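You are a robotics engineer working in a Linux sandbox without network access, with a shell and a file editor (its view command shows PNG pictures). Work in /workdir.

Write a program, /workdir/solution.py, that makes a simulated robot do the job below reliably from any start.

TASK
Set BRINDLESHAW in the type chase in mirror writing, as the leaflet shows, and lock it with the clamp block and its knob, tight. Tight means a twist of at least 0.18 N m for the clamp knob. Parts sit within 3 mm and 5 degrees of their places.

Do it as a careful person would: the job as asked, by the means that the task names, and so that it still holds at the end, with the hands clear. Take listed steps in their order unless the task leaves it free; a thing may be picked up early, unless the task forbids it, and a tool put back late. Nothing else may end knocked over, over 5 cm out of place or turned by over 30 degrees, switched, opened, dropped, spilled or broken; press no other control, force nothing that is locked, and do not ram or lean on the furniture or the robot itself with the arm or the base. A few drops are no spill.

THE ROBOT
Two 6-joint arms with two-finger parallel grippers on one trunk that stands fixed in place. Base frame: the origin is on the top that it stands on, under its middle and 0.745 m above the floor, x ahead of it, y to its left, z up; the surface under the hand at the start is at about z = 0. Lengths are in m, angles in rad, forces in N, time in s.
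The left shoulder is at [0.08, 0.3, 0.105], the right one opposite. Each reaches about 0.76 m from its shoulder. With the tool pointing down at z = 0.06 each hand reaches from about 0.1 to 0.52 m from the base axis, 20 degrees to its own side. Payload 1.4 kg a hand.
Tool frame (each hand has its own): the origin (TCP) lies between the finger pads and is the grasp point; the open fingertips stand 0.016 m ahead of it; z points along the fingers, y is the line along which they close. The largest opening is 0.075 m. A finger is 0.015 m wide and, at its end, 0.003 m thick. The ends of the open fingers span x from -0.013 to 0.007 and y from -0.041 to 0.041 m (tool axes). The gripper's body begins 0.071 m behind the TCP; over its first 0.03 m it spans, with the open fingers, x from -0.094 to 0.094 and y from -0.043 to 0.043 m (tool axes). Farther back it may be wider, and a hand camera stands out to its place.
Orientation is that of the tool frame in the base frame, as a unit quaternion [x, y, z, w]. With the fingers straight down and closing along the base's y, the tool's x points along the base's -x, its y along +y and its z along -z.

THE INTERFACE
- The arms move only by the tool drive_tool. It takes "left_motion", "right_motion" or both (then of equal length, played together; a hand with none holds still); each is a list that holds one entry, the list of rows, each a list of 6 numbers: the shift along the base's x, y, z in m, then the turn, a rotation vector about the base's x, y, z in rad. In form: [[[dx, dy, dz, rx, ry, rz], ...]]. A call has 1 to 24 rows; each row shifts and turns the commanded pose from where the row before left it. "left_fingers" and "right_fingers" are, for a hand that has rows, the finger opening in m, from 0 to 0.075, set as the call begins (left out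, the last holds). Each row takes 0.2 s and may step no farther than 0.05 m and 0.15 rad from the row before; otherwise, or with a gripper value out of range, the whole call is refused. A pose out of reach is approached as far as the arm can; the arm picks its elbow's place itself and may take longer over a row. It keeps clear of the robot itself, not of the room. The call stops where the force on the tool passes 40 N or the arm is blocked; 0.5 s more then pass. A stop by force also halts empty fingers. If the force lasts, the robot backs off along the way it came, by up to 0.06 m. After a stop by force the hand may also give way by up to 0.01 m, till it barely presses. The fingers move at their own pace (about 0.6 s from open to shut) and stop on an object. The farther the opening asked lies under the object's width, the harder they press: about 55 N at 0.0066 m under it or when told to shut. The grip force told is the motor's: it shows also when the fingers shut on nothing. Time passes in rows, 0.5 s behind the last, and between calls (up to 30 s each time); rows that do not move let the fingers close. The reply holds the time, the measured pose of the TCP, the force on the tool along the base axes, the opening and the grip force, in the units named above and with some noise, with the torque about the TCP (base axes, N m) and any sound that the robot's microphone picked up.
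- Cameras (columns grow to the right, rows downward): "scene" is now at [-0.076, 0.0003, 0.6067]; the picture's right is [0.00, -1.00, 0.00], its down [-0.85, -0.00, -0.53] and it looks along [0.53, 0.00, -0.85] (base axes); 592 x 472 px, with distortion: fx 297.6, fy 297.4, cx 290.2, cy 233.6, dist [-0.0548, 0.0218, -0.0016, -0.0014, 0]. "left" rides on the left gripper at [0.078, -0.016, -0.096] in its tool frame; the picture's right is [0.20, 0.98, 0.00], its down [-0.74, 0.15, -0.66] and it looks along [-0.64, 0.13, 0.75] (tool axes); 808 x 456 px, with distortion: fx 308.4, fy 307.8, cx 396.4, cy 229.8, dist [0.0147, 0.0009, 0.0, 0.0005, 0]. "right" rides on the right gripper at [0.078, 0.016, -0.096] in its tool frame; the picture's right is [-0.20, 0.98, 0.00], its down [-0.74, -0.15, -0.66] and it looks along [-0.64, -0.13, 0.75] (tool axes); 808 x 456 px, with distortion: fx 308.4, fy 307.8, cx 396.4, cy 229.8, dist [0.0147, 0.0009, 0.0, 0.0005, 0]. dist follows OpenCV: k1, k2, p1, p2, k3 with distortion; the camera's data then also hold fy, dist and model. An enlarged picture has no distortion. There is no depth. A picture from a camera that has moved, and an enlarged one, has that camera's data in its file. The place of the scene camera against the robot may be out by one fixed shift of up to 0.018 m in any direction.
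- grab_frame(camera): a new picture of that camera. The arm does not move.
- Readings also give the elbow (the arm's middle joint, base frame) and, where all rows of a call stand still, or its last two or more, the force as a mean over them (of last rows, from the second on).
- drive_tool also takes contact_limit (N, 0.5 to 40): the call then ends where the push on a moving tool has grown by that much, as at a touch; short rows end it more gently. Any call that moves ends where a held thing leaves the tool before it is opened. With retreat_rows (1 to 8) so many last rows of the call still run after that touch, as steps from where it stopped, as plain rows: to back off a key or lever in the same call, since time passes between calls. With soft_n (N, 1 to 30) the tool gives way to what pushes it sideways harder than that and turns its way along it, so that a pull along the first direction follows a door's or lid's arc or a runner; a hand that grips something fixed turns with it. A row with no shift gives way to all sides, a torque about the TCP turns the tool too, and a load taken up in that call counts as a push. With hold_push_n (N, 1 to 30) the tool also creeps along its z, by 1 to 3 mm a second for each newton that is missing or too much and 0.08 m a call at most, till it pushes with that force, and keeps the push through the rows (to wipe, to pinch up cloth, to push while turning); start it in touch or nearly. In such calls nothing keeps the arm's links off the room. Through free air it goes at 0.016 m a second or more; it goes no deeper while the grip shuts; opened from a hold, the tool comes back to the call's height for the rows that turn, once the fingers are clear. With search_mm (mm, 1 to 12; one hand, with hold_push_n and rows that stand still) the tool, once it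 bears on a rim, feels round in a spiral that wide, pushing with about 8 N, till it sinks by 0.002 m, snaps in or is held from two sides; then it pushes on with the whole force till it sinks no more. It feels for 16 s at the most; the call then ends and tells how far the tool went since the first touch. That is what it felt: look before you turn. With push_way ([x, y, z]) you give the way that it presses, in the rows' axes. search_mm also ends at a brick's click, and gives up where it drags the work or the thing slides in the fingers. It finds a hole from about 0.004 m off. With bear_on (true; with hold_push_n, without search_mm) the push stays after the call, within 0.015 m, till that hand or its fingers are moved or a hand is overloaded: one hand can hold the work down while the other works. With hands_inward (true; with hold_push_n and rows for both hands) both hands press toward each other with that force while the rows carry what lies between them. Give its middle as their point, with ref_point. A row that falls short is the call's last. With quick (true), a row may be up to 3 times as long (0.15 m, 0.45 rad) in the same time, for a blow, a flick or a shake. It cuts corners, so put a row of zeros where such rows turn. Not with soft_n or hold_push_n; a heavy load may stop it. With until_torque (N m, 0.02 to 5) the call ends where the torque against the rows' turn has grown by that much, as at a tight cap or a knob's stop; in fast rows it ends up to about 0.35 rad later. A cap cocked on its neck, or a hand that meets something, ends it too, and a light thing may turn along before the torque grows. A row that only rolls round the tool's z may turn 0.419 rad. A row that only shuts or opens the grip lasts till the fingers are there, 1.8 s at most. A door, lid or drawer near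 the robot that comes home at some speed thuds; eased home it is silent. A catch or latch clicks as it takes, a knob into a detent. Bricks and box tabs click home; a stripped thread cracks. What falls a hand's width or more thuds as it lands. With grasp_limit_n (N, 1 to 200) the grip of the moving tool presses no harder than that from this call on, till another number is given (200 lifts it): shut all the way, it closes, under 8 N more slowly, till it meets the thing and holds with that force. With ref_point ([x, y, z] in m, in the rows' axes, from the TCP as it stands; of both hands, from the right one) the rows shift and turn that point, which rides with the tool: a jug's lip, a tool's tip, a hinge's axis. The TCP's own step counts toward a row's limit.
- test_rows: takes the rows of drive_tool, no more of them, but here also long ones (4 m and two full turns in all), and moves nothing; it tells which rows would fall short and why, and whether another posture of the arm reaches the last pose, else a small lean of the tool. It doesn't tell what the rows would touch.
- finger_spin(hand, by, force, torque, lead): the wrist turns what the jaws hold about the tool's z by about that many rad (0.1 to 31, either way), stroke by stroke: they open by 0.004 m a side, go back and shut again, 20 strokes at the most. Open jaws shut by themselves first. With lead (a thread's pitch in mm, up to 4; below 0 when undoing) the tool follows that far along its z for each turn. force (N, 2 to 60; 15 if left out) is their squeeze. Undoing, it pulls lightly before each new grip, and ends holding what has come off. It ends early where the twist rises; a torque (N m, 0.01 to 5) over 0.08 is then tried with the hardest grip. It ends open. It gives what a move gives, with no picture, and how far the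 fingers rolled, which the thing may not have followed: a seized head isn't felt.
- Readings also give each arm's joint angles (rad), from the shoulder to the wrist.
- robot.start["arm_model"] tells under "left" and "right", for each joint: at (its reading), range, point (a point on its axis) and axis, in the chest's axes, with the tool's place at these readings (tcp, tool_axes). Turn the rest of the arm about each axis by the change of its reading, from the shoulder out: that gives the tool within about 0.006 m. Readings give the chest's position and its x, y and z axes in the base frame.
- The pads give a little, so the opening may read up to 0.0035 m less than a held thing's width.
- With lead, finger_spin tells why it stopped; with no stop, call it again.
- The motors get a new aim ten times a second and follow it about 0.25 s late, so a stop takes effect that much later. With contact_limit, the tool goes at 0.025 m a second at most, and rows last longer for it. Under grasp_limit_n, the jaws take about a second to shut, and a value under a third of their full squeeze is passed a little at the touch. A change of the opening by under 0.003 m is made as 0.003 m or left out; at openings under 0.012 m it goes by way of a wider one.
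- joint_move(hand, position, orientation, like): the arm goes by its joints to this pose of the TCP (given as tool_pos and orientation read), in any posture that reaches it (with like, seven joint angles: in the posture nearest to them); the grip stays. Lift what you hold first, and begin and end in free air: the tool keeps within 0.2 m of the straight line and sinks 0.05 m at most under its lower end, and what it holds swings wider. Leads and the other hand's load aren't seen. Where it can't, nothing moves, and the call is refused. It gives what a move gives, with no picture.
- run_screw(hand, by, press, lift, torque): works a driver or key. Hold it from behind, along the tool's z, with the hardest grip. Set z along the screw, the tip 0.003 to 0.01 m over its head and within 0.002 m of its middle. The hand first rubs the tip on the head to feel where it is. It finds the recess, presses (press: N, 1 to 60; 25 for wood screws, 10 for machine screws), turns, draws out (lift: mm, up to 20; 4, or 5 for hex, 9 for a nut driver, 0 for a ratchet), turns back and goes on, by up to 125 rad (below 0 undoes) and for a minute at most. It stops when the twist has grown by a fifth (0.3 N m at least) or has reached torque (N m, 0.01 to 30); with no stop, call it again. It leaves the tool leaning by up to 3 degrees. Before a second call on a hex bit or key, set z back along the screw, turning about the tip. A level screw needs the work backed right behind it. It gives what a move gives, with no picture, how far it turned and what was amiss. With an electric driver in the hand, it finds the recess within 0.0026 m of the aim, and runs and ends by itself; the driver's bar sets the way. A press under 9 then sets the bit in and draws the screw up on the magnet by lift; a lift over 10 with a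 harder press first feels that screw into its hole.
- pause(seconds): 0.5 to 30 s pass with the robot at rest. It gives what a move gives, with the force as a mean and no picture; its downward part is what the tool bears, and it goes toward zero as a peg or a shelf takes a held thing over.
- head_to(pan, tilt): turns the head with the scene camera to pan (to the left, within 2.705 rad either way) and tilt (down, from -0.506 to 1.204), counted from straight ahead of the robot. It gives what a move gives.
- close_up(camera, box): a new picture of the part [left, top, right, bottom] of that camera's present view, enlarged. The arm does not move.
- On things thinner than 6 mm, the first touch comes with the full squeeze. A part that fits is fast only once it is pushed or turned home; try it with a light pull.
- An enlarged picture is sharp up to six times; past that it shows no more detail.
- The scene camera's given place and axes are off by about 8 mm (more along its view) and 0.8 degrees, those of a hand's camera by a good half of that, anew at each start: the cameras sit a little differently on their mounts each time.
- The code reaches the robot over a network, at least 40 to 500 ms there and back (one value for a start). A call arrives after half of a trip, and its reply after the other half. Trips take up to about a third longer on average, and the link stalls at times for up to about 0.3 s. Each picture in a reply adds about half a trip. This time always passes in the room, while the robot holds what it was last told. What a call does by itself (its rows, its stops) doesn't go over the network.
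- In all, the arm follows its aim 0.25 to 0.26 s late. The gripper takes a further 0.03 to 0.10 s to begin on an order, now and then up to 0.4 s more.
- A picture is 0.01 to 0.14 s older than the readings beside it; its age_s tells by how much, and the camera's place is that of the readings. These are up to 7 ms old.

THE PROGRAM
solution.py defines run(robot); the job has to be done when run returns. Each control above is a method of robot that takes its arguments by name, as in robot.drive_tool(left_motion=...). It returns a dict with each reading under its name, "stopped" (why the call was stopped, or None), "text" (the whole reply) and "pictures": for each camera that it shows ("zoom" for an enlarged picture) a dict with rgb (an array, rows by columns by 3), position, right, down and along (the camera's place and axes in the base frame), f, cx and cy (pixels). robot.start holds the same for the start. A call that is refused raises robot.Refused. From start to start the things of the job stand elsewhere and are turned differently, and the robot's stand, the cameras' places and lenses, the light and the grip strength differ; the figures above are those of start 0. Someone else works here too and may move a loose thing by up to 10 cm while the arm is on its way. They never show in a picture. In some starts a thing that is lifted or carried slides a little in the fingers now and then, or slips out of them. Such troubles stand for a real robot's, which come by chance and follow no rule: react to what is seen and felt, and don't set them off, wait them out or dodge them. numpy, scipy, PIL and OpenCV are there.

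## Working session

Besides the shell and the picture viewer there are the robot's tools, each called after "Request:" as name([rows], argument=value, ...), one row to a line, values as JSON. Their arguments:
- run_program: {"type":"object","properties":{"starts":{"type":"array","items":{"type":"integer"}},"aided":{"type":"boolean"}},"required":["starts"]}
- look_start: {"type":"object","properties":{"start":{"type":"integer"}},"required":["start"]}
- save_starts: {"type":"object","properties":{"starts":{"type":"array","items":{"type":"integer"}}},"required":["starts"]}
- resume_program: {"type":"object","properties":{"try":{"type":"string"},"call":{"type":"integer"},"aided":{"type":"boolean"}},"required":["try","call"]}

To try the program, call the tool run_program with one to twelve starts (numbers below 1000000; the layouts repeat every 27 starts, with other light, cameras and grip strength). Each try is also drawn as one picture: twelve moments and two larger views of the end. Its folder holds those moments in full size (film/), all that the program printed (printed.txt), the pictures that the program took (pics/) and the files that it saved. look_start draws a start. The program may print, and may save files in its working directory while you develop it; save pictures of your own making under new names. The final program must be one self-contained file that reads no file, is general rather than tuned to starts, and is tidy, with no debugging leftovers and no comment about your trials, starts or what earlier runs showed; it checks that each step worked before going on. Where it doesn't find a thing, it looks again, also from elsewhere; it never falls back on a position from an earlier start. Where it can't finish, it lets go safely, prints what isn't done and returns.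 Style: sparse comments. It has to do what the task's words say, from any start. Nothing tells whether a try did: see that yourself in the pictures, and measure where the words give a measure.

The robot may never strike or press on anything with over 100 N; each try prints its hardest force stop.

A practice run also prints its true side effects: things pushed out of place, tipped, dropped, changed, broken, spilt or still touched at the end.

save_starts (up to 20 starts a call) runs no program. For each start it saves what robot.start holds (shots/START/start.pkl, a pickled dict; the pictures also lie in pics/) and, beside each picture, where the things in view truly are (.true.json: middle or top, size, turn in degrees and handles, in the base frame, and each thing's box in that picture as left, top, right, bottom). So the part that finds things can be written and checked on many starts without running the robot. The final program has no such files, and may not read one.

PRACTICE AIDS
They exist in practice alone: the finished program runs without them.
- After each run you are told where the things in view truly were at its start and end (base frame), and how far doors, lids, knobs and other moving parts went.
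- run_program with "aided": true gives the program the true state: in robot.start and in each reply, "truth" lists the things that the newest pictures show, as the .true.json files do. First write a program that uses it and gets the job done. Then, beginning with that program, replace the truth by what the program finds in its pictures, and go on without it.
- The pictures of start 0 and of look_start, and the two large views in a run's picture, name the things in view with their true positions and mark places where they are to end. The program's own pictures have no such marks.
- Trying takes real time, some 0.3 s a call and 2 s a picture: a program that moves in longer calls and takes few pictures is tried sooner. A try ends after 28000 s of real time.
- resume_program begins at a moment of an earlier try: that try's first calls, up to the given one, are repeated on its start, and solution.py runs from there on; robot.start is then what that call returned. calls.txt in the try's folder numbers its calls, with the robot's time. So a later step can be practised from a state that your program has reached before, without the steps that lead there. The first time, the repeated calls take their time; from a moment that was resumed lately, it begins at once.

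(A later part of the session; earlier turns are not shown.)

```bash
cd /workdir && cat src/models.py src/find.py; cat src/devlog.py; cat an48.py offline.py
```

```text
# Part frames: origin under the middle, x along the line of type (away from the stud), z up.
DEPTH, SHOULDER, FACE = 21.0 * MM, 21.2 * MM, 23.6 * MM
WIDTH = {c: w * MM for c, w in dict(B=13.7, R=14.4, I=9.6, N=15.8, D=15.3, L=12.7, E=13.2, S=14.2, H=15.0,
                                    A=17.5, W=21.0, T=15.0, C=16.2).items()}
GLYPHS = {
    "B": "0,83 -18,78 -34,67 -43,52 -45,30 -42,21 -33,6 -47,-8 -53,-26 -53,-39 -44,-62 -31,-75 -16,-81 -4,-83 53,-83"
         " 53,83|-22,-18 -10,-10 27,-9 27,-57 -8,-57 -19,-51 -27,-36|-16,48 -4,57 27,57 27,17 -4,17 -15,25 -19,38",
    "R": "57,83 -6,83 -24,75 -39,62 -49,40 -49,26 -46,14 -34,-4 -16,-16 -57,-83 -27,-83 11,-19 31,-19 31,-83 57,-83"
         "|-18,47 -5,57 31,57 31,7 0,7 -14,13 -23,30",
    "I": "-33,83 -33,57 -13,57 -13,-57 -33,-57 -33,-83 33,-83 33,-57 13,-57 13,57 33,57 33,83",
    "N": "-63,83 -63,-83 -43,-83 37,30 37,-83 63,-83 63,83 43,83 -37,-30 -37,83",
    "D": "-20,73 -36,61 -47,47 -58,24 -61,0 -58,-24 -47,-47 -36,-61 -20,-73 -2,-81 16,-83 61,-83 61,83 16,83 -2,81"
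         "|35,57 35,-57 6,-56 -10,-49 -26,-33 -35,-8 -35,8 -26,33 -10,49 6,56",
    "L": "48,83 22,83 22,-57 -48,-57 -48,-83 48,-83",
    "E": "-51,83 -51,57 25,57 25,16 -36,16 -36,-10 25,-10 25,-57 -51,-57 -51,-83 51,-83 51,83",
    "S": "0,83 -16,81 -32,74 -53,56 -35,37 -18,52 0,57 18,52 28,40 28,30 17,17 -16,11 -33,3 -45,-6 -52,-19 -56,-36"
         " -52,-51 -42,-66 -31,-75 -16,-81 0,-83 16,-81 32,-74 53,-56 35,-37 18,-52 0,-57 -18,-52 -28,-40 -28,-30"
         " -17,-17 16,-11 33,-3 45,6 52,19 56,36 52,51 42,66 31,75 16,81",
    "H": "-59,83 -59,-83 -33,-83 -33,-13 33,-13 33,-83 59,-83 59,83 33,83 33,13 -33,13 -33,83",
    "A": "-14,83 -72,-83 -45,-83 -30,-41 30,-41 45,-83 72,-83 14,83|0,44 21,-15 -21,-15",
    "W": "90,83 63,83 38,-26 8,76 -8,76 -38,-26 -63,83 -90,83 -51,-83 -28,-83 0,11 28,-83 51,-83",
    "T": "-59,83 -59,57 -13,57 -13,-83 13,-83 13,57 59,57 59,83",
    "C": "-10,83 -36,78 -67,57 -53,36 -25,54 -9,57 9,53 22,44 34,29 40,10 40,-10 34,-29 22,-44 9,-53 -9,-57 -25,-54"
         " -53,-36 -67,-57 -36,-78 -10,-83 17,-78 41,-62 58,-41 66,-14 66,14 58,41 41,62 17,78",
}
CHASE_END, CHASE_SIDE, FLOOR = 124.5 * MM, 34.9 * MM, 12.4 * MM
WALL_TOP, WALL_OUT, WALL_IN, BEVEL, CHANNEL_END = 22.4 * MM, 23.07 * MM, 10.95 * MM, 1.2 * MM, 113.42 * MM
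STUD_X, STUD_TOP, STUD_R = -97.5 * MM, 39.75 * MM, 3.0 * MM
BLOCK, HOLE_X, HOLE_R = np.array([60.0, 21.0, 20.7]) * MM, -15.05 * MM, 3.65 * MM
BLOCK_SIDE = tuple((x * MM, z * MM) for x, z in ((-30, 0), (-30, 20.7), (30, 20.7), (30, 8.7), (26, 0)))
KNOB_R, KNOB_ROOT, KNOB_BORE, KNOB_TEETH = 14.5 * MM, 13.45 * MM, 3.43 * MM, 24
KNOB_NECK, KNOB_H, PITCH = 6.0 * MM, 18.0 * MM, 1.0 * MM

ANY, DARKER, WARMER = (0, 0, 0), (-0.33, -0.34, -0.33), (0.8, 0, -0.6)
OFF_BLUE, OFF_RED, OFF_BRASS = (0.3, 0, -1.1), (-0.8, 0.4, 0), (-0.6, -0.2, 0.8)

# A fallen part is named with the number of its lie: on one of four sides, upside down, or still upright.
# A quarter turn about -y takes it from a side to upright, and from upside down to side 1.
LIES = [rot((0, pitch * math.pi / 2, 0)) @ rot((0, 0, turn * math.pi / 2))
        for pitch, turn in ((1, 0), (1, 1), (1, 2), (1, 3), (2, 1), (0, 0))]


def part_of(name):
    return name.rstrip("012345")


def fallen(name):
    return name != part_of(name)


def size_of(name):
    if fallen(name):
        return np.abs(LIES[int(name[-1])]) @ size_of(part_of(name))
    if name in WIDTH:
        return np.array([WIDTH[name], DEPTH, FACE])
    return {"block": BLOCK, "knob": np.array([2 * KNOB_R, 2 * KNOB_R, KNOB_H])}[name]


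def lying(name):
    """The part's own frame in the frame of its lie."""
    m = LIES[int(name[-1])]
    return pose((0, 0, size_of(name)[2] / 2) - m[:, 2] * size_of(part_of(name))[2] / 2, m)


def body_middle(name):
    return apply(lying(name), (0, 0, min(size_of(part_of(name))[2], SHOULDER) / 2))


def clockwise(xy):
    xy = np.asarray(xy, float)
    return xy if (xy[:, 0] * np.roll(xy[:, 1], -1) - xy[:, 1] * np.roll(xy[:, 0], -1)).sum() < 0 else xy[::-1]


def loop(xy, z, step, change, trim=0.0008):
    p = np.column_stack([xy, np.full(len(xy), z)])
    return np.vstack([edge(a, b, step, change, min(trim, 0.3 * np.linalg.norm(b - a)))
                      for a, b in zip(p, np.roll(p, -1, 0))])


def oblong(a, b):
    return np.array([(a, b), (a, -b), (-a, -b), (-a, b)])


def ring(x, radius, n):
    a = -2 * math.pi * np.arange(n) / n
    return np.column_stack([x + radius * np.cos(a), radius * np.sin(a)])


def faces_eye(e, eye):
    return (eye[1] - e[:, 1]) * e[:, 3] - (eye[0] - e[:, 0]) * e[:, 4] > 0


@lru_cache(None)
def prism(profile, depth, step):
    """A convex profile in x and z, drawn out along y: for each face and neighbour, their normals and the edge between."""
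    corners = np.array([(x, y, z) for x, z in profile for y in (-depth / 2, depth / 2)])
    sides = np.diff(corners[::2], axis=0, append=corners[:1])
    normals = np.vstack([(0, 1, 0), (0, -1, 0), np.cross(sides, (0, 1, 0)) / np.linalg.norm(sides, axis=1)[:, None]])
    faces = [(n, np.isclose(corners @ n, (corners @ n).max())) for n in normals]
    return [(n, m, edge(*sorted(corners[a & b], key=np.cross(m, n).dot), step))
            for (n, a), (m, b) in permutations(faces, 2) if (a & b).sum() == 2]


def prism_edges(profile, depth, eye, step, outline, crease):
    """The edges in view; outline(normal) and crease(normal, neighbour's) give their colour change, or None."""
    out = [np.zeros((0, 9))]
    for n, m, e in prism(profile, depth, step):
        shown, beside = np.array([n, m]) @ (eye - e[0, :3]) > 0.04 * np.linalg.norm(eye)
        change = shown and (crease(n, m) if beside else outline(n))
        if change:
            out.append(e + np.r_[np.zeros(6), change])
    return np.vstack(out)


def any_crease(n, m):
    return ANY if tuple(n) > tuple(m) else None


def box_edges(size, eye, top, side):
    x, y, z = size
    return prism_edges(((-x / 2, 0), (-x / 2, z), (x / 2, z), (x / 2, 0)), y, eye, 1.8 * MM,
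                       lambda n: top if n[2] > 0.5 else side, lambda n, m: top if n[2] > 0.5 else None)


@lru_cache(None)
def glyph(letter):
    parts = [np.array([p.split(",") for p in part.split()], float) * 0.1 * MM for part in GLYPHS[letter].split("|")]
    return [clockwise(p)[::-1 if k else 1] for k, p in enumerate(parts)]


@lru_cache(None)
def glyph_ink(letter):
    ink = np.zeros((260, 260), np.uint8)
    cv2.fillPoly(ink, [np.rint((p / MM * 10 + 130) * 8).astype(np.int32) for p in glyph(letter)], 1, shift=3)
    return ink


@lru_cache(None)
def glyph_rim(letter):
    return np.vstack([loop(p, FACE, 1.8 * MM, DARKER, 0.5 * MM) for p in glyph(letter)])


def letter_edges(letter, eye):
    body = box_edges((WIDTH[letter], DEPTH, SHOULDER), eye, WARMER, OFF_BRASS)
    if eye[2] < FACE + 0.2 * np.linalg.norm(eye):
        return body
    rim = glyph_rim(letter).copy()
    rim[faces_eye(rim, eye), 2] = SHOULDER
    e = np.vstack([rim, body])
    # Keep the samples whose outer side is not covered by the raised letter.
    p = e[:, :3] + 0.35 * MM * np.column_stack([-e[:, 4], e[:, 3], np.zeros(len(e))])
    free = np.ones(len(e), bool)
    for z in np.linspace(SHOULDER, FACE, 4):
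        q = p + (eye - p) * ((z - p[:, 2]) / (eye[2] - p[:, 2]))[:, None]
        j = np.clip(np.rint(q[:, :2] / MM * 10 + 130).astype(int), 0, 259)
        free &= glyph_ink(letter)[j[:, 1], j[:, 0]] == 0
    return e[free]


def tumbled_letter_edges(letter, eye):
    x = WIDTH[letter] / 2
    body = prism_edges(((-x, 0), (-x, SHOULDER), (x, SHOULDER), (x, 0)), DEPTH, eye, 1.8 * MM,
                       lambda n: ANY if n[2] > 0.5 else OFF_BRASS, any_crease)
    rim = glyph_rim(letter)
    if eye[2] > FACE + 0.25 * np.linalg.norm(eye):
        return np.vstack([body, rim * np.repeat((1, 1, 0), 3)])
    # From the side, the nearest walls of the raised letter show as a light strip.
    p = (rim[:, 0] + 1j * rim[:, 1]) * np.exp(-1j * math.atan2(eye[1], eye[0]))
    rim = rim[faces_eye(rim, eye) & ~((np.abs(p.imag - p.imag[:, None]) < MM) & (p.real - p.real[:, None] > 1.5 * MM)).any(1)]
    strip = np.vstack([rim * np.repeat((1, 1, -1), 3), rim - (FACE - SHOULDER) * np.eye(9)[2]])
    solid = np.eye(4), (-x, -DEPTH / 2, 0), (x, DEPTH / 2, SHOULDER - MM / 10)
    return np.vstack([body, strip[~shadowed(strip[:, :3], eye, [solid])]])


def fallen_edges(name, eye):
    """Samples that crowd together in the picture are thinned out, so that the lies can be compared."""
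    t, part = lying(name), part_of(name)
    e = (tumbled_letter_edges if part in WIDTH else edges_of)(part, apply(inv(t), eye))
    e = np.column_stack([apply(t, e[:, :3]), e[:, 3:6] @ t[:3, :3].T, e[:, 6:]])
    flat = np.cross(e[:, :3], eye) / np.linalg.norm(eye)
    return e[~np.tril(np.linalg.norm(flat[:, None] - flat, axis=2) < 0.7 * MM, -1).any(1)]


def block_edges(eye):
    e = prism_edges(BLOCK_SIDE, BLOCK[1], eye, 2.5 * MM, lambda n: OFF_RED, any_crease)
    if min(eye[2], BLOCK[2] - eye[2]) > 0:
        return e
    above = eye[2] > 0
    return np.vstack([e, loop(ring(HOLE_X, HOLE_R, 20)[::-1 if above else 1], BLOCK[2] * above, 1, (-1, 0, 0))])


def post_edges(x, radius, low, high, eye, step):
    way = np.array([eye[0] - x, eye[1], 0]) / (math.hypot(eye[0] - x, eye[1]) + 1e-9)
    side = np.array([-way[1], way[0], 0]) * radius
    a, b = np.array([x, 0, low]), np.array([x, 0, high])
    return np.vstack([edge(b + side, a + side, step, DARKER), edge(a - side, b - side, step, DARKER)])


def knob_edges(eye):
    star = ring(0, 1.0, 2 * KNOB_TEETH) * np.tile([KNOB_R, KNOB_ROOT], KNOB_TEETH)[:, None]
    top, foot = loop(star, KNOB_H, 1, DARKER), loop(star, KNOB_NECK, 1, DARKER)
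    toward = eye[:2] / (np.linalg.norm(eye[:2]) + 1e-9)
    foot = foot[faces_eye(foot, eye) & (foot[:, :2] @ toward > 0.6 * KNOB_R)]
    return np.vstack([top, foot, loop(ring(0, KNOB_BORE, 20)[::-1], KNOB_H, 1, DARKER)])


def stud_edges(eye, low=FLOOR):
    return np.vstack([post_edges(STUD_X, STUD_R * 0.95, low + MM, STUD_TOP - MM, eye, 1.5 * MM),
                      loop(ring(STUD_X, 2 * MM, 10), STUD_TOP, 1, ANY)])


@lru_cache(None)
def chase_rims():
    def rim(a, b, z, change, inward=False):
        c = oblong(a, b)[::-1 if inward else 1]
        return np.vstack([edge((*p, z), (*q, z), 1.6 * MM if p[0] == q[0] else 5 * MM, change)
                          for p, q in zip(c, np.roll(c, -1, 0))])
    base = rim(CHASE_END, CHASE_SIDE, FLOOR, OFF_BLUE)
    return (base[np.abs(base[:, 1]) > WALL_OUT + MM], rim(CHASE_END, WALL_OUT, WALL_TOP, OFF_BLUE),
            rim(CHANNEL_END + BEVEL, WALL_IN + BEVEL, WALL_TOP, ANY, True),
            rim(CHANNEL_END, WALL_IN, WALL_TOP - BEVEL, DARKER, True))


def chase_edges(eye):
    base, wall, upper, lower = chase_rims()
    walls = [(np.eye(4), (-CHASE_END, -WALL_OUT - MM, FLOOR), (CHASE_END, WALL_OUT + MM, WALL_TOP))]
    bevel = np.column_stack([-lower[:, 4], lower[:, 3], np.ones(len(lower))])
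    return np.vstack([base[~shadowed(base[:, :3], eye, walls)], wall, upper,
                      lower[((eye - lower[:, :3]) * bevel).sum(1) > 0], stud_edges(eye)])


def card_edges(eye):
    corners = apply(CARD_FACE, np.array([(-0.5, 0, 0), (-0.5, 0, 1), (0.5, 0, 1), (0.5, 0, 0)]) * (CARD_WIDTH, 0, CARD_SLANT))
    return np.vstack([edge(a, b, 0.01, DARKER) for a, b in zip(corners, np.roll(corners, -1, 0))])


def edges_of(name, eye):
    if name in WIDTH:
        return letter_edges(name, eye)
    if fallen(name):
        return fallen_edges(name, eye)
    return {"block": block_edges, "knob": knob_edges, "chase": chase_edges, "card": card_edges}[name](eye)


# A finger in the tool frame, y counted outward from its pad.
TIP, PAD_FRONT, PAD_BACK, BACK_SLOPE = 15.5 * MM, 5.3 * MM, -5.1 * MM, 0.84
FINGER_HULLS = np.array([
    [(6.5, -0.3, 15.8), (6.5, 3.2, 15), (-5.3, -0.3, 15.6), (-5.3, 3.2, 15), (6.5, 0, -8), (6.5, 7.3, -8),
     (-25, 0, -8), (-25, 8, -8)],
    [(6.5, 0, -8), (6.5, 7.3, -8), (-25, 0, -8), (-25, 8, -8), (7, 0, -64), (7, 26, -56), (-62, 0, -52),
     (-62, 30, -56)]]) * MM


def nominal_lens(hand):
    s = SIDE[hand]
    along, right = np.array([-0.6432, 0.1332 * s, 0.7540]), np.array([0.2026 * s, 0.9793, 0])
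    u, _, v = np.linalg.svd(np.column_stack([right, np.cross(along, right), along]))
    return pose((0.0783, -0.0162 * s, -0.0961), u @ v)


def finger_edges(opening):
    lines = (((6.4, 3.17, 12.5), (6.4, 5.9, -2.7), 1.1), ((-4.3, 0.03, 15.3), (4.5, 0.03, 15.5), 1.5),
             ((-21.3, 0.03, -4.0), (-6.7, 0.03, 13.2), 2.2), ((6.4, 1.2, 14.65), (6.4, 2.8, 14.65), 0.5))
    return np.vstack([edge(*[np.array((x * MM, s * (opening / 2 + y * MM), z * MM)) for x, y, z in (a, b)],
                           step * MM, ANY, 0) for a, b, step in lines for s in (1, -1)])


def finger_mask(view, tool, opening):
    mask = np.zeros((view.h, view.w), np.float32)
    shapes = [hull * (1, s, 1) + (0, s * opening / 2, 0) for hull in FINGER_HULLS for s in (1, -1)]
    shapes.append(np.array([(x, y, z) for x in (-0.09, 0.012) for y in (-0.06, 0.06) for z in (-0.056, -0.08)]))
    for shape in shapes:
        cv2.fillConvexPoly(mask, cv2.convexHull(np.rint(view.project(apply(tool, shape))).astype(np.int32)), 1.0)
    return cv2.dilate(mask, np.ones((5, 5)))


class Ground:
    """A picture laid flat on one level of the room."""

    def __init__(self, view, z, step, middle=(0.1, 0.0), half=0.76, slant=2.6):
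        self.step, self.low = step, np.asarray(middle[:2]) - half
        s = np.arange(int(2 * half / step) + 1) * step
        x, y = np.meshgrid(self.low[0] + s, self.low[1] + s)
        shrink = step * view.f[0] / max(view.eye[2, 3], 0.05)
        self.rgb, self.seen = view.colours(np.stack([x, y, np.full_like(x, z)], -1), 0.3 * shrink)
        self.seen &= np.hypot(x - view.eye[0, 3], y - view.eye[1, 3]) < slant * view.eye[2, 3]

    def tint(self, weights):
        return self.rgb @ np.float32(weights) / (self.rgb.sum(2) + 40)

    def usual(self, feature):
        return np.median(feature[self.seen]) if self.seen.any() else 0.0

    def peaks(self, feature, inner, outer, turns, least):
        """Poses at which a feature (0 to 1) fills an oblong and is missing from a larger one around it."""
        s = np.arange(-int(math.hypot(*outer) / self.step) - 1, int(math.hypot(*outer) / self.step) + 2) * self.step
        x, y = np.meshgrid(s, s)
        feature = np.float32(np.where(self.seen, np.clip(feature, 0, 1), 0.25))
        best, turn = np.full(feature.shape, -1, np.float32), np.zeros(feature.shape)
        for a in np.arange(turns) * math.pi / turns:
            u, v = np.abs(x * math.cos(a) + y * math.sin(a)), np.abs(y * math.cos(a) - x * math.sin(a))
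            core, gap, whole = (np.clip(np.minimum(p - u, q - v) / self.step + 0.5, 0, 1)
                                for p, q in (inner, np.add(inner, outer) / 2, outer))
            kernel = core / core.sum() - (whole - gap) / (whole - gap).sum()
            score = cv2.filter2D(feature, -1, np.float32(kernel))
            turn[score > best] = a
            best = np.maximum(best, score)
        found = []
        while len(found) < 3 and best.max() > least:
            i, j = np.unravel_index(best.argmax(), best.shape)
            found.append((float(best[i, j]), pose((*(self.low + self.step * np.array([j, i])), 0), (0, 0, turn[i, j]))))
            cv2.circle(best, (int(j), int(i)), len(s) // 2, -1, -1)
        return found


def spot_block(view):
    g = Ground(view, 0.015, 3 * MM)
    return g.peaks((g.tint((1, -2, 1)) - 0.06) / 0.07, (0.031, 0.013), (0.047, 0.031), 24, 0.45)


def spot_knob(view):
    g = Ground(view, KNOB_H, 2.5 * MM)
    around = cv2.morphologyEx(np.where(g.seen, g.rgb.max(2), 255), cv2.MORPH_OPEN, np.ones((19, 19)))
    light = np.log((g.rgb.min(2) + 10) / (np.maximum(around, g.usual(g.rgb.min(2))) + 10))
    return g.peaks((light - 0.15) / 0.3, (0.011, 0.011), (0.027, 0.027), 4, 0.65)


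def spot_brass(view):
    g = Ground(view, 0.015, 2.5 * MM)
    yellow = g.tint((-0.5, 1, -0.5))
    return g.peaks((yellow - g.usual(yellow)) / 0.08, (0.008, 0.008), (0.03, 0.03), 2, 0.2)


def spot_chase(view):
    g = Ground(view, 0.02, 4 * MM)
    blue = g.tint((-1, 0, 1))
    return g.peaks((blue - g.usual(blue) - 0.008) / 0.028, (0.124, 0.033), (0.15, 0.058), 45, 0.4)


def spot_card(view):
    light = cv2.morphologyEx(view.rgb.min(2), cv2.MORPH_CLOSE, np.ones((15, 15)))
    white = max(np.percentile(light[view.hidden < 0.5], 97), 140)
    light = np.clip((light / white - 0.68) / 0.14, 0, 1) * (1 - view.hidden) + 0.4 * view.hidden
    rim = np.array([(u, 0, v) for u in np.linspace(-1, 1, 9) for v in np.linspace(-1, 1, 7) if max(abs(u), abs(v)) == 1])
    half = np.array([CARD_WIDTH, 0, CARD_SLANT]) / 2
    rng = np.random.default_rng(0)
    bearing, far = rng.uniform(-math.pi, math.pi, 20000), rng.uniform(0.35, 0.85, 20000)
    tries = np.column_stack([far * np.cos(bearing), far * np.sin(bearing), bearing + rng.uniform(-2.4, -0.7, 20000)])
    for margin in (0.03, 0.02, 0.015, 0.01, 0.007, 0.005):
        p = apply(CARD_FACE, np.vstack([rim * (half - margin), rim * (half + margin)]) + (0, 0, half[2]))
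        xy = (p[:, 0] + 1j * p[:, 1]) * np.exp(1j * tries[:, 2:]) + tries[:, :1] + 1j * tries[:, 1:2]
        uv = view.project(np.stack([xy.real, xy.imag, np.broadcast_to(p[:, 2], xy.shape)], -1))
        value = np.where(view.inside(uv), view.sample(uv, light), 0.4)
        score = value[:, :len(rim)].mean(1) - value[:, len(rim):].mean(1)
        best = tries[np.argsort(-score)[:40]]
        tries = np.repeat(best, 60, 0) + rng.standard_normal((2400, 3)) * margin * np.array([0.6, 0.6, 3])
    return [(score.max(), pose((*best[0, :2], 0), (0, 0, best[0, 2])))] if score.max() > 0.3 else []


def spot_warm(view):
    """Middles and sizes of the patches of wood or brass, the largest first."""
    g = Ground(view, 0.015, 3 * MM)
    warm = g.tint((1, 0, -1))
    mask = g.seen & (warm > min(g.usual(warm), 0.05) + 0.09) & (g.tint((1, -2, 1)) < 0.07) & (g.rgb.max(2) > 70)
    _, _, stats, _ = cv2.connectedComponentsWithStats(cv2.morphologyEx(np.uint8(mask), cv2.MORPH_CLOSE, np.ones((7, 7))))
    return [(np.r_[g.low + g.step * (box[:2] + box[2:4] / 2), 0.015], g.step * box[2:4].max() / 2)
            for box in sorted(stats[1:], key=lambda box: -box[4]) if box[4] >= 12]


@lru_cache(None)
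def type_patterns():
    x, y = np.meshgrid(np.arange(-14.0, 15), np.arange(-14.0, 15))
    names, inks, masks = [], [], []
    for letter in GLYPHS:
        ink = cv2.GaussianBlur(np.float32(glyph_ink(letter)), (0, 0), 7)
        for a in np.radians(np.arange(0, 360, 7.5)):
            u, v = x * math.cos(a) + y * math.sin(a), y * math.cos(a) - x * math.sin(a)
            mask = (np.abs(u) < WIDTH[letter] / MM / 2 - 0.3) & (np.abs(v) < DEPTH / MM / 2 - 0.7)
            shape = cv2.remap(ink, np.float32(10 * u + 130), np.float32(10 * v + 130), cv2.INTER_LINEAR)
            shape = (shape - shape[mask].mean()) * mask
            names.append((letter, a))
            inks.append(shape.ravel() / np.linalg.norm(shape))
            masks.append(mask.ravel())
    return names, np.float32(inks).T, np.float32(masks).T


def read_type(view, z, middle, half):
    """The letters that stand face up on the level z around a point, the surest first.

    Each comes with its score and with one or two readings (letter, pose).
    """
    g = Ground(view, z + FACE, MM, middle, half + 0.02, 1.5)
    red, blue = np.sqrt(g.rgb[..., 0] + 10), np.sqrt(g.rgb[..., 2] + 10)
    red_ground, blue_ground = (cv2.morphologyEx(image, cv2.MORPH_OPEN, cv2.getStructuringElement(cv2.MORPH_ELLIPSE, (7, 7)))
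                               for image in (red, blue))
    ink = np.maximum(blue - blue_ground, 0.7 * (red - red_ground) * (red_ground < 11.5)) * g.seen
    dense = cv2.GaussianBlur(ink, (0, 0), 4.5)
    dense[:20], dense[-20:], dense[:, :20], dense[:, -20:] = 0, 0, 0, 0
    tops = np.argwhere((dense == cv2.dilate(dense, np.ones((13, 13)))) & (dense > 0.9))
    names, inks, masks = type_patterns()
    found = []
    for i, j in sorted(tops, key=lambda p: -dense[tuple(p)])[:16]:
        score = 1.0
        for image in (ink, red - 11):
            cuts = np.lib.stride_tricks.sliding_window_view(image[i - 20:i + 21, j - 20:j + 21], (29, 29)).reshape(169, -1)
            energy = np.maximum(cuts ** 2 @ masks - (cuts @ masks) ** 2 / masks.sum(0), 0)
            match = np.maximum(cuts @ inks, 1e-3)
            score = score * match / np.sqrt(energy + 100) * (match / match.max()) ** 0.3
        best, readings = score.max(0), {}
        for n in takewhile(lambda n: best[n] > max(0.8 * best.max(), 0.36) and len(readings) < 2, np.argsort(-best)):
            v, u = np.add(divmod(score[:, n].argmax(), 13), (i - 6, j - 6))
            if g.seen[v - 14:v + 15, u - 14:u + 15].ravel()[masks[:, n] > 0].mean() < 0.9:
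                break
            readings.setdefault(names[n][0], pose((*(g.low + MM * np.array([u, v])), z), (0, 0, names[n][1])))
        if readings and best.max() > 0.42:
            found.append((best.max(), list(readings.items())))
    return sorted(found, key=lambda f: -f[0])


import pickle as _pickle, time as _time
np.set_printoptions(precision=4, suppress=True, linewidth=170)


class _Logged:
    """Development only: records every call and reply."""
    def __init__(self, robot):
        self._r = robot
        self.start = robot.start
        self.Refused = robot.Refused
        self._f = open("log.pkl", "wb")
        self.n = 0
        self.truth = {}
        self._put("start", {}, robot.start)

    def _put(self, name, args, r):
        for t in r.get("truth") or []:
            self.truth[t["name"]] = t
        lite = {k: v for k, v in r.items() if k != "pictures"}
        lite["pictures"] = {c: {k: v for k, v in p.items() if k != "rgb"} for c, p in (r.get("pictures") or {}).items()}
        _pickle.dump((self.n, name, args, lite), self._f)
        self._f.flush()

    def note(self, tag, **kw):
        _pickle.dump((self.n, "note", dict(tag=tag, **kw), {}), self._f)
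        self._f.flush()

    def __getattr__(self, name):
        fn = getattr(self._r, name)
        def call(**kw):
            r = fn(**kw)
            self.n += 1
            self._put(name, kw, r)
            return r
        return call


_run = run


def run(robot):
    t0 = _time.time()
    lg = _Logged(robot)
    globals()["LOG"] = lg
    try:
        _run(lg)
    except Exception as e:
        import traceback
        traceback.print_exc(file=_notes)
        _notes.flush()
        print("CRASH", repr(e)[:200])
    finally:
        print("real seconds", round(_time.time() - t0), "cpu", round(_time.process_time()), "calls", lg.n, "troubles at", _troubles)


U = np.array([1e3, 1e3, 1e3, 57.3, 57.3, 57.3])
_notes = open("notes.txt", "w")


_troubles = []


def note(*a):
    if a[0] == "TROUBLE":
        _troubles.append(LOG.n)
    print(LOG.n, *[np.array2string(np.asarray(v), precision=1, floatmode="fixed") if isinstance(v, (np.ndarray, list)) else v for v in a], file=_notes, flush=True)


def show(tag, views, model, t):
    import sys
    if sys._getframe(2).f_code.co_name == "best_lie":
        return
    for k, v in enumerate(views):
        im = np.ascontiguousarray(v.rgb[:, :, ::-1].astype(np.uint8))
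        if v.hidden is not None:
            cv2.drawContours(im, cv2.findContours((v.hidden > 0.5).astype(np.uint8), cv2.RETR_LIST, cv2.CHAIN_APPROX_SIMPLE)[0], -1, (255, 0, 255), 1)
        e = model(apply(inv(t), v.eye[:3, 3]))
        for u in v.project(apply(t, e[:, :3])):
            if abs(u).max() < 3000:
                cv2.circle(im, tuple(np.round(u * 8).astype(int).tolist()), 10, (0, 255, 0), -1, cv2.LINE_AA, 3)
        cv2.imwrite(f"fit_{LOG.n:04d}_{tag}_{k}.jpg", im)


def _short(n):
    n = n.split()
    return n[1].upper() if n[0] == "letter" else n[0] if n[-1] == "tray" else {"leaflet": "card"}.get(n[-1], n[-1])


def true_pose(name):
    for n, t in LOG.truth.items():
        if _short(n) == name:
            return pose((*t["centre"][:2], t["foot_top_z"][0]), (0, 0, math.radians(t["yaw"])))


def check(camera, name, w):
    t = true_pose(part_of(name))
    if fallen(name):
        tr = [v for n, v in LOG.truth.items() if _short(n) == part_of(name)]
        note("   truth", name, apply(w[name], size_of(name) * (0, 0, 0.5)) * 1e3, rotvec(w[name]) * 57.3, tr and (tr[0]["centre"], tr[0].get("tilt"), tr[0]["yaw"], tr[0]["foot_top_z"]).__repr__())
    elif t is not None:
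        d = difference(t, w[name], np.zeros(3)) * U
        note("   truth", name, d[[0, 1, 2, 5]], "WRONG" if np.abs(d[:2]).max() > 45 or (abs(d[5]) > 10 and name != "knob") else "")


def state():
    return str([(t["yaw"], t["centre"]) for n, t in LOG.truth.items() if "knob" in n or "chase" in n])


def devend(job):
    if "chase" in job.world:
        job.head.turn(math.atan2(job.world["chase"][1, 3], job.world["chase"][0, 3]))
        job.look(job.head)
exec(open('offline.py').read())
t0=time.time()
for s,W in layouts().items():
    j=make(W); line=''
    for c in PARTS:
        if c not in W: line+='  ? '; continue
        ws=j.ways_to_set(c)
        line+=f' {ws[0][0]:.1f}' if ws else ' NONE'
        fs=j.ways_to_hold(c,W[c],False)
        line+=f'/{fs[0][0]:.1f}' if fs else '/NONE'
    print(s,line)
"""Planning without the simulator: ideal arms, true places."""
import pickle,sys,os,time,glob,json
import numpy as np
from lay import layout
np.set_printoptions(precision=3, suppress=True, linewidth=170)
for f in 'kin view track models solids find world sight plan job'.split():
    exec(compile(open(f'src/{f}.py').read(),f'src/{f}.py','exec'))
U=np.array([1e3]*3+[57.3]*3)
VERB=[False]
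def note(*a):
    if VERB[0]: print('   ',*a)
def show(*a): pass
def check(*a): pass
GRID={'left':dict(E=(-75,27),T=(-25,27),H=(25,27),R=(75,27),A=(-50,-27),I=(0,-27),W=(50,-27)),'right':dict(S=(-75,27),D=(-25,27),L=(25,27),C=(75,27),N=(-25,-27),B=(25,-27))}
def P(t): return pose((*t['centre'][:2],0),(0,0,math.radians(t['yaw'])))
def merged(s):
    T=layout(s)
    for d in glob.glob('runs/*_start*'):
        if int(d.split('start')[1])%27==s and os.path.exists(d+'/log.pkl'):
            first={}
            with open(d+'/log.pkl','rb') as f:
                while True:
                    try: n,name,args,r=pickle.load(f)
                    except Exception: break
                    if n>70: break
                    for t in r.get('truth') or []: first.setdefault(t['name'],t)
            for k,t in first.items(): T.setdefault(k,t)
    return T
def full(s):
    T=merged(s); out={}
    for n,k in (('type chase','chase'),('clamp block','block'),('clamp knob','knob'),('leaflet','card')):
        if n in T: out[k]=P(T[n])
    for side,g in GRID.items():
        tr=None
        for c,xy in g.items():
            n=f'letter {c.lower()} type'
            if n in T: tr=P(T[n])@pose((-xy[0]*MM,-xy[1]*MM,0))
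        if tr is not None:
            for c,xy in g.items(): out[c]=tr@pose((xy[0]*MM,xy[1]*MM,0.004))
    return out
def layouts():
    if not os.path.exists('layouts.pkl'):
        pickle.dump({s:full(s) for s in range(27)},open('layouts.pkl','wb'))
    return {s:W for s,W in pickle.load(open('layouts.pkl','rb')).items() if 'chase' in W}
class Fake:
    def __init__(s): s.start=pickle.load(open('shots/0/start.pkl','rb'))
def make(W,cls=None):
    j=(cls or Job)(Fake())
    for k,t in W.items(): j.world.put(k,t,standing(0.001,0.01))
    return j
```

```bash
cd /workdir && sed -n '/def fixtures/,/def surroundings/p' src_v5/plan.py; cat an47.py | head -60; cat ed.py
```

```text
    def fixtures(self):
        return MAST + (card_solids(self.world["card"]) if "card" in self.world else [])

    def clearance(self, arm, q, opening, solids):
        own = arm.solids(q, opening)
        return min(distance(points_of(own[1:]), solids), distance(points_of(own[6:]), own[:3]) + 0.004)

    def rest(self, arm):
        """Joints at which an arm is out of the other's way."""
        choices = [arm.joints(perch(arm.name, heading)) for heading in (0.9, 1.3, 0.5, 0.1)]
        return next((q for q in choices if self.clearance(arm, q, 0.04, self.fixtures()) > 0.03), choices[-1])

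    def strain(self, arm, t):
        """How near a tool pose takes an arm to its limits: 0 with room to spare, None beyond them."""
        q = arm.joints(t)
        room = min((q - Q_LOW).min(), (Q_HIGH - q).min(), (q[2] - 0.45) / 2)
        return None if room < 0.06 else max(0.25 - room, 0) * 4 + max(0.8 - q[2], 0) * 5

    def effort(self, arm, t, g, solids, opening):
        """The cost of holding a part at t by the grip g and of lifting it from there, or None if it cannot be done."""
        tools = [t @ g, carried(t) @ g]
        strains = [self.strain(arm, tool) for tool in tools]
        if None in strains:
            return None
        room = min(self.clearance(arm, arm.joints(tool), opening, solids) for tool in tools)
        return None if room < self.MARGIN - 0.004 else max(strains) + 40 * max(0.03 - room, 0)

    def surroundings(self, arm):
exec(open('dev.py').read())
from collections import Counter
O=pickle.load(open('runs/021_start0/tr.pkl','rb'))
print(Counter(re.sub(r'-?\d+\.?\d*','#',o[2])[:260] for o in O).most_common(6))
h='right'
rows=[]
for q,qs,r in O:
    own=arm_solids(h,q,0.075); P=points_of(own[6:])
    t=forward(h,q)
    rows.append((('body' in r or 'itself' in r),distance(points_of(own[1:]),MAST),distance(P,own[:1]),distance(P,own[1:3]),distance(points_of(own[5:6]),own[:3]),*q,*t[:3,3]))
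R=np.array(rows,float); np.save('tr.npy',R)
print(R[:,0].sum())
ok=(R[:,1]>0.008)&(R[:,2]>0.004)&(R[:,3]>0.004)
print('model ok',ok.sum(),'refused among them',R[ok,0].sum())
print(np.round(R[ok&(R[:,0]>0)][:30,1:],3))
print('---')
b=np.minimum(R[:,2],R[:,3])
eb=[0.004,0.01,0.015,0.02,0.025,0.03,0.04,1]; em=[0.008,0.015,0.02,0.03,0.04,0.05,0.06,1]
for i in range(7):
    print(f'mast {em[i]:.3f}',' '.join(f"{int(R[m,0].sum()):3d}/{m.sum():<3d}" for j in range(7) for m in [(R[:,1]>em[i])&(R[:,1]<=em[i+1])&(b>eb[j])&(b<=eb[j+1])]))
# fit a cylinder/box for the trunk
from itertools import product
best=[]
sel=[k for k in range(len(O)) if b[k]>0.026]
Ps=[points_of(arm_solids(h,O[k][0],0.075)[3:]) for k in sel]; y=R[sel,0]>0
for cx,top in product((-0.04,-0.02,0,0.02,0.04),(0.06,0.1,0.15,0.2,0.3,0.6)):
    d=np.array([np.hypot(np.hypot(P[:,0]-cx,P[:,1]),np.maximum(P[:,2]-top,0)).min() for P in Ps])
    best.append(((d[~y]<d[y].max()).sum(),cx,top,round(d[y].max(),3)))
print(sorted(best)[:6],y.sum(),len(y))
d=R[sel,1]; print('mast model',(d[~y]<d[y].max()).sum(),d[y].max())
def sub(f, a, b, n=1):
    f = '/workdir/src/' + f
    s = open(f).read()
    assert s.count(a) == n, (f, a, s.count(a))
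    open(f, 'w').write(s.replace(a, b))
```

```bash
cd /workdir && grep -h "STOPPED" runs/01[5-9]_*/notes.txt runs/020_*/notes.txt | sed 's/\[.*//' | cut -d' ' -f3- | sed 's/[0-9.]\+/#/g' | sort | uniq -c | sort -rn | head; grep -H "STOPPED" runs/020_start14/notes.txt | cut -c1-300 | head
```

```text
     31 stopped in row # (right hand): the torque grew by the amount asked; the commanded pose is now the measured one 
     22 stopped in row # (left hand): the torque grew by the amount asked; the commanded pose is now the measured one 
      9 right hand out of reach, approached as far as the arm can 
      5 stopped in row # (left hand): the held thing left the tool; the commanded pose is now the measured one 
      3 stopped in row # (right hand): the held thing left the tool; the commanded pose is now the measured one 
      1 the arm did not follow 
      1 stopped in row # (left hand): the force on the tool changed by as much as was asked; the commanded pose now lies on the row's line, as far along as the tool got 
      1 left hand out of reach, approached as far as the arm can 
runs/020_start14/notes.txt:211 STOPPED right hand out of reach, approached as far as the arm can [  9.5  15.8  22.5 -30.6  22.6  18.7]
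runs/020_start14/notes.txt:218 STOPPED right hand out of reach, approached as far as the arm can [ 13.0   9.2  22.3 -24.5  17.8  18.0]
runs/020_start14/notes.txt:225 STOPPED right hand out of reach, approached as far as the arm can [ 15.2   5.1  24.2 -30.0  17.8  22.2]
runs/020_start14/notes.txt:239 STOPPED right hand out of reach, approached as far as the arm can [  0.0  22.1  44.7 -58.9  -2.1  -0.9]
runs/020_start14/notes.txt:247 STOPPED right hand out of reach, approached as far as the arm can [ 12.9   9.0  20.9 -23.3  16.3  23.8]
runs/020_start14/notes.txt:259 STOPPED right hand out of reach, approached as far as the arm can [ -4.9  10.0  48.7 -56.4  -7.4 -15.2]
runs/020_start14/notes.txt:267 STOPPED right hand out of reach, approached as far as the arm can [  4.7  14.0  26.2 -31.6  18.6  16.1]
runs/020_start14/notes.txt:278 STOPPED right hand out of reach, approached as far as the arm can [ -3.6  11.0  39.5 -47.8  -7.7 -11.3]
```

```bash
cd /workdir && sed -n 195,285p runs/020_start14/notes.txt | cut -c1-170; grep -l "out of reach" runs/01[5-9]_*/notes.txt runs/020_*/notes.txt
```

```text
115 verify right knob 0.16 0.16 164 [6.2 4.9 0.3 0.1 0.0 2.7]
118 route right 0 12 0.025
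123 route right 0 12 0.025
128 route right 0 23 0.025
136 verify scene knob 0.23 0.27 153 [-1.9  2.7  8.7 -0.1  0.2  1.5]
137 verify scene knob 0.24 0.23 162 [-0.0 -3.0  2.1  0.3 -0.1  1.4]
140 route left 0 20 0.025
145 route left 0 38 0.025
151 route left 0 13 0.025
156 route left 0 36 0.025
163 verify scene knob 0.27 0.29 137 [-11.3   0.5   4.7  -0.3  -0.2   1.9]
163 route left 0 19 0.025
168 route left 0 45 0.025
174 route left 0 12 0.025
175 route right 0 20 0.025
178 verify right knob 0.84 0.81 164 [-1.0  3.4  0.8  0.2  0.4 -0.7]
178 NEW knob
178    truth knob [  -2.2   -1.7    0.0 -120.6] 
178 direct B right 0.96 [0.0 2.8 0.0]
178 route right 0 10 0.025
180 verify right B 0.84 0.87 111 [-0.2  0.3  0.8 -0.3 -0.6 -5.2]
180    truth B [3.1 8.3 0.1 0.0] 
181 settle [-1.1  1.0 -0.5] [ 1.9 -2.1  0.4 -5.9  4.6  0.1]
182 settle [-0.2  0.4 -1.1] [ 1.8  2.4 -6.6  7.7  5.2  7.4]
183 follow B 0.82 0.83 108 [-0.2  0.2  0.5 -0.0 -0.1  0.3]
183    truth B [3.0 8.3 0.1 0.1] 
184 at grasp [ 1.1  0.2 -0.2 -0.0  0.1 -0.0]
185 gripped 0.0199 53.5
187 held B 1 0.8 61 [ 1.3 -0.4 -0.3  0.2 -0.3  0.4]
187 grip low, front 11.5 3.6
187 route right 0 34 0.025
191 follow chase 0.9 0.9 309 [-3.8  2.8 -0.3  0.4 -1.8 -0.2]
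191    truth chase [-1.5 -5.6  0.3 -0.0] 
192 held B 1 0.99 10 [-0.3 -0.3 -0.0 -0.1  0.2  0.0]
192 held B 3 0.99 11 [-1.8  0.2  1.2 -0.0  1.8  0.1]
192 held B 6 0.99 11 [-1.9  0.2  1.3 -0.0  1.5  0.1]
192 TROUBLE B is not seen in the hand
193 grip low, front 11.5 3.6
193 route right 0 1 0.025
196 follow chase 0.87 0.9 313 [-1.2 -0.3 -0.4  0.1 -1.1 -0.0]
196    truth chase [-2.9 -5.8  0.4  0.0] 
197 held B 1 0.96 11 [-1.0  0.1  0.6  0.0  0.9  0.0]
197 held B 3 0.98 11 [-1.4  0.2  1.2  0.1 -1.0  0.1]
197 held B 6 0.98 10 [-1.0  0.1  1.6  0.1 -8.5  0.1]
197 TROUBLE B is not seen in the hand
198 route right 0 6 0.025
201 held B 1 0.8 61 [-0.3 -0.0  0.2 -0.0 -0.2  0.1]
207 verify right B 0.78 0.85 111 [-1.8  0.9  3.3  0.5 -1.2 -0.4]
207    truth B [-3.5 -4.1  0.4  1.9] 
207 direct B right 0.3 [3.1 0.0 0.3]
207 route right 3 46 0.025
210 verify right B 0.75 0.74 125 [ 0.5 -0.6  2.6  0.1 -0.2 -0.8]
210    truth B [-4.4 -3.0  0.5  1.5] 
211 STOPPED right hand out of reach, approached as far as the arm can [  9.5  15.8  22.5 -30.6  22.6  18.7]
211 TROUBLE right hand out of reach, approached as far as the arm can
214 direct B right 0.6 [3.1 0.0 0.3]
215 reset aim [ 2.4  0.3  0.2 -1.1 -0.1  2.5]
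215 route right 0 1 0.024
217 verify right B 0.74 0.73 125 [-0.0  0.0  1.6  0.1 -0.2 -0.8]
217    truth B [-4.4 -2.7  0.6  1.4] 
218 STOPPED right hand out of reach, approached as far as the arm can [ 13.0   9.2  22.3 -24.5  17.8  18.0]
218 TROUBLE right hand out of reach, approached as far as the arm can
221 direct B right 0.9 [3.1 0.0 0.3]
222 reset aim [ 0.4  0.6 -0.2 -0.7 -0.3  2.9]
222 route right 0 1 0.023
224 verify right B 0.73 0.72 125 [ 0.2  0.1  1.4  0.1 -0.0 -0.5]
224    truth B [-4.4 -2.6  0.6  1.4] 
225 STOPPED right hand out of reach, approached as far as the arm can [ 15.2   5.1  24.2 -30.0  17.8  22.2]
225 TROUBLE right hand out of reach, approached as far as the arm can
228 direct B right 1.1 [0.0 2.8 0.0]
229 reset aim [ 3.2 -0.8 -0.3 -0.8  1.6  5.4]
229 route right 6 50 0.022
233 verify right B 0.79 0.87 106 [ 0.6 -0.0  0.9  0.2 -1.1 -1.7]
233    truth B [-4.4 -2.6  0.6  1.2] 
234 settle [ 0.2 -0.7 -0.4] [-2.6 -4.9  1.3 -3.3 -5.6 -0.1]
235 settle [ 0.5 -0.4 -0.4] [-0.3 -2.2 -0.3 -0.5 -3.8  2.0]
236 follow B 0.79 0.84 108 [ 1.6 -0.3  0.3  0.4 -0.9  0.3]
236    truth B [-4.4 -2.9  0.6  1.2] 
237 settle [-0.2  0.3  0.2] [ 1.4 -0.1  0.6  0.1  2.0 -0.9]
238 follow B 0.78 0.83 108 [ 0.6 -0.3 -0.1  0.3 -0.5  0.0]
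238    truth B [-4.4 -3.1  0.6  1.3] 
239 STOPPED right hand out of reach, approached as far as the arm can [  0.0  22.1  44.7 -58.9  -2.1  -0.9]
239 TROUBLE right hand out of reach, approached as far as the arm can
242 direct B right 1.2 [3.1 0.0 0.3]
243 reset aim [-0.7  0.2  0.3 -0.2 -0.0 -0.7]
243 route right 3 46 0.024
246 verify right B 0.73 0.71 125 [ 0.6  0.5  1.3  0.3 -0.0 -0.8]
246    truth B [-4.5 -2.9  0.6  1.2] 
247 STOPPED right hand out of reach, approached as far as the arm can [ 12.9   9.0  20.9 -23.3  16.3  23.8]
247 TROUBLE right hand out of reach, approached as far as the arm can
250 direct B right 1.41 [0.0 2.8 0.0]
runs/019_start5/notes.txt
runs/020_start14/notes.txt
runs/020_start6/notes.txt
```

```bash
cd /workdir && grep -B4 -A8 "STOPPED.*out of reach" runs/019_start5/notes.txt runs/020_start6/notes.txt | cut -d/ -f3- | cut -c1-170
```

```text
notes.txt-532 settle [2.6 0.1 1.7] [ 5.4 -8.0  8.0  0.4  8.0  8.0]
notes.txt-533 settle [ 2.3 -0.0  4.6] [ 8.0 -1.5  8.0 -8.0  8.0  8.0]
notes.txt-534 follow knob 0.95 0.93 81 [-0.2  0.2  0.1  0.1  0.3 -0.3]
notes.txt-534    truth knob [18.0  4.5  0.0  1.3] 
notes.txt:535 STOPPED left hand out of reach, approached as far as the arm can [ 45.1  24.6  62.7 -69.0  46.2  68.8]
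notes.txt-535 TROUBLE left hand out of reach, approached as far as the arm can
notes.txt-538 direct knob left 0.53 [1.6 2.7 0.0]
notes.txt-539 reset aim [-0.9 -1.3  0.1 -1.4 -1.1  0.8]
notes.txt-539 route left 5 43 0.019
notes.txt-542 follow knob 0.93 0.93 82 [-0.1 -2.9 -0.5 -0.1  0.1  0.1]
notes.txt-542    truth knob [16.7  3.5 -0.0  1.5] 
notes.txt-543 settle [ 0.2 -1.8 -0.6] [-8.0 -3.4 -0.3  5.1 -2.6 -8.0]
notes.txt-544 settle [-0.4 -0.5 -0.0] [-2.0 -1.2  0.6 -1.0  0.8 -6.4]
--
notes.txt-719 settle [ 1.2 -0.8  0.0] [-8.0  0.2  0.8  1.8 -5.2 -8.0]
notes.txt-720 settle [0.9 0.3 0.3] [-8.0  2.9 -0.1 -2.5 -2.2 -8.0]
notes.txt-721 follow knob 0.99 0.99 82 [-0.2 -0.1  0.4  0.1  0.2 -0.1]
notes.txt-721    truth knob [  8.4 -15.8  -0.1 104.6] 
notes.txt:722 STOPPED right hand out of reach, approached as far as the arm can [-12.3   2.7  32.8 -26.2  -2.1  -9.6]
notes.txt-722 TROUBLE right hand out of reach, approached as far as the arm can
notes.txt-725 direct knob right 0.22 [0.0 3.1 0.0]
notes.txt-726 reset aim [ 0.6  0.0 -0.0 -0.0  0.1  0.6]
notes.txt-726 route right 3 44 0.017
notes.txt-729 follow knob 0.95 0.95 82 [ 2.6 -1.8  0.6 -0.2  0.5 -0.3]
notes.txt-729    truth knob [  8.0 -15.2  -0.1 104.0] 
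notes.txt-730 settle [-0.6  1.4  0.9] [-1.4  5.5  0.0 -8.0 -1.0 -3.1]
notes.txt-731 settle [ 0.0 -0.6 -0.3] [ 6.3 -3.6  1.0  2.3  3.1  1.6]
```

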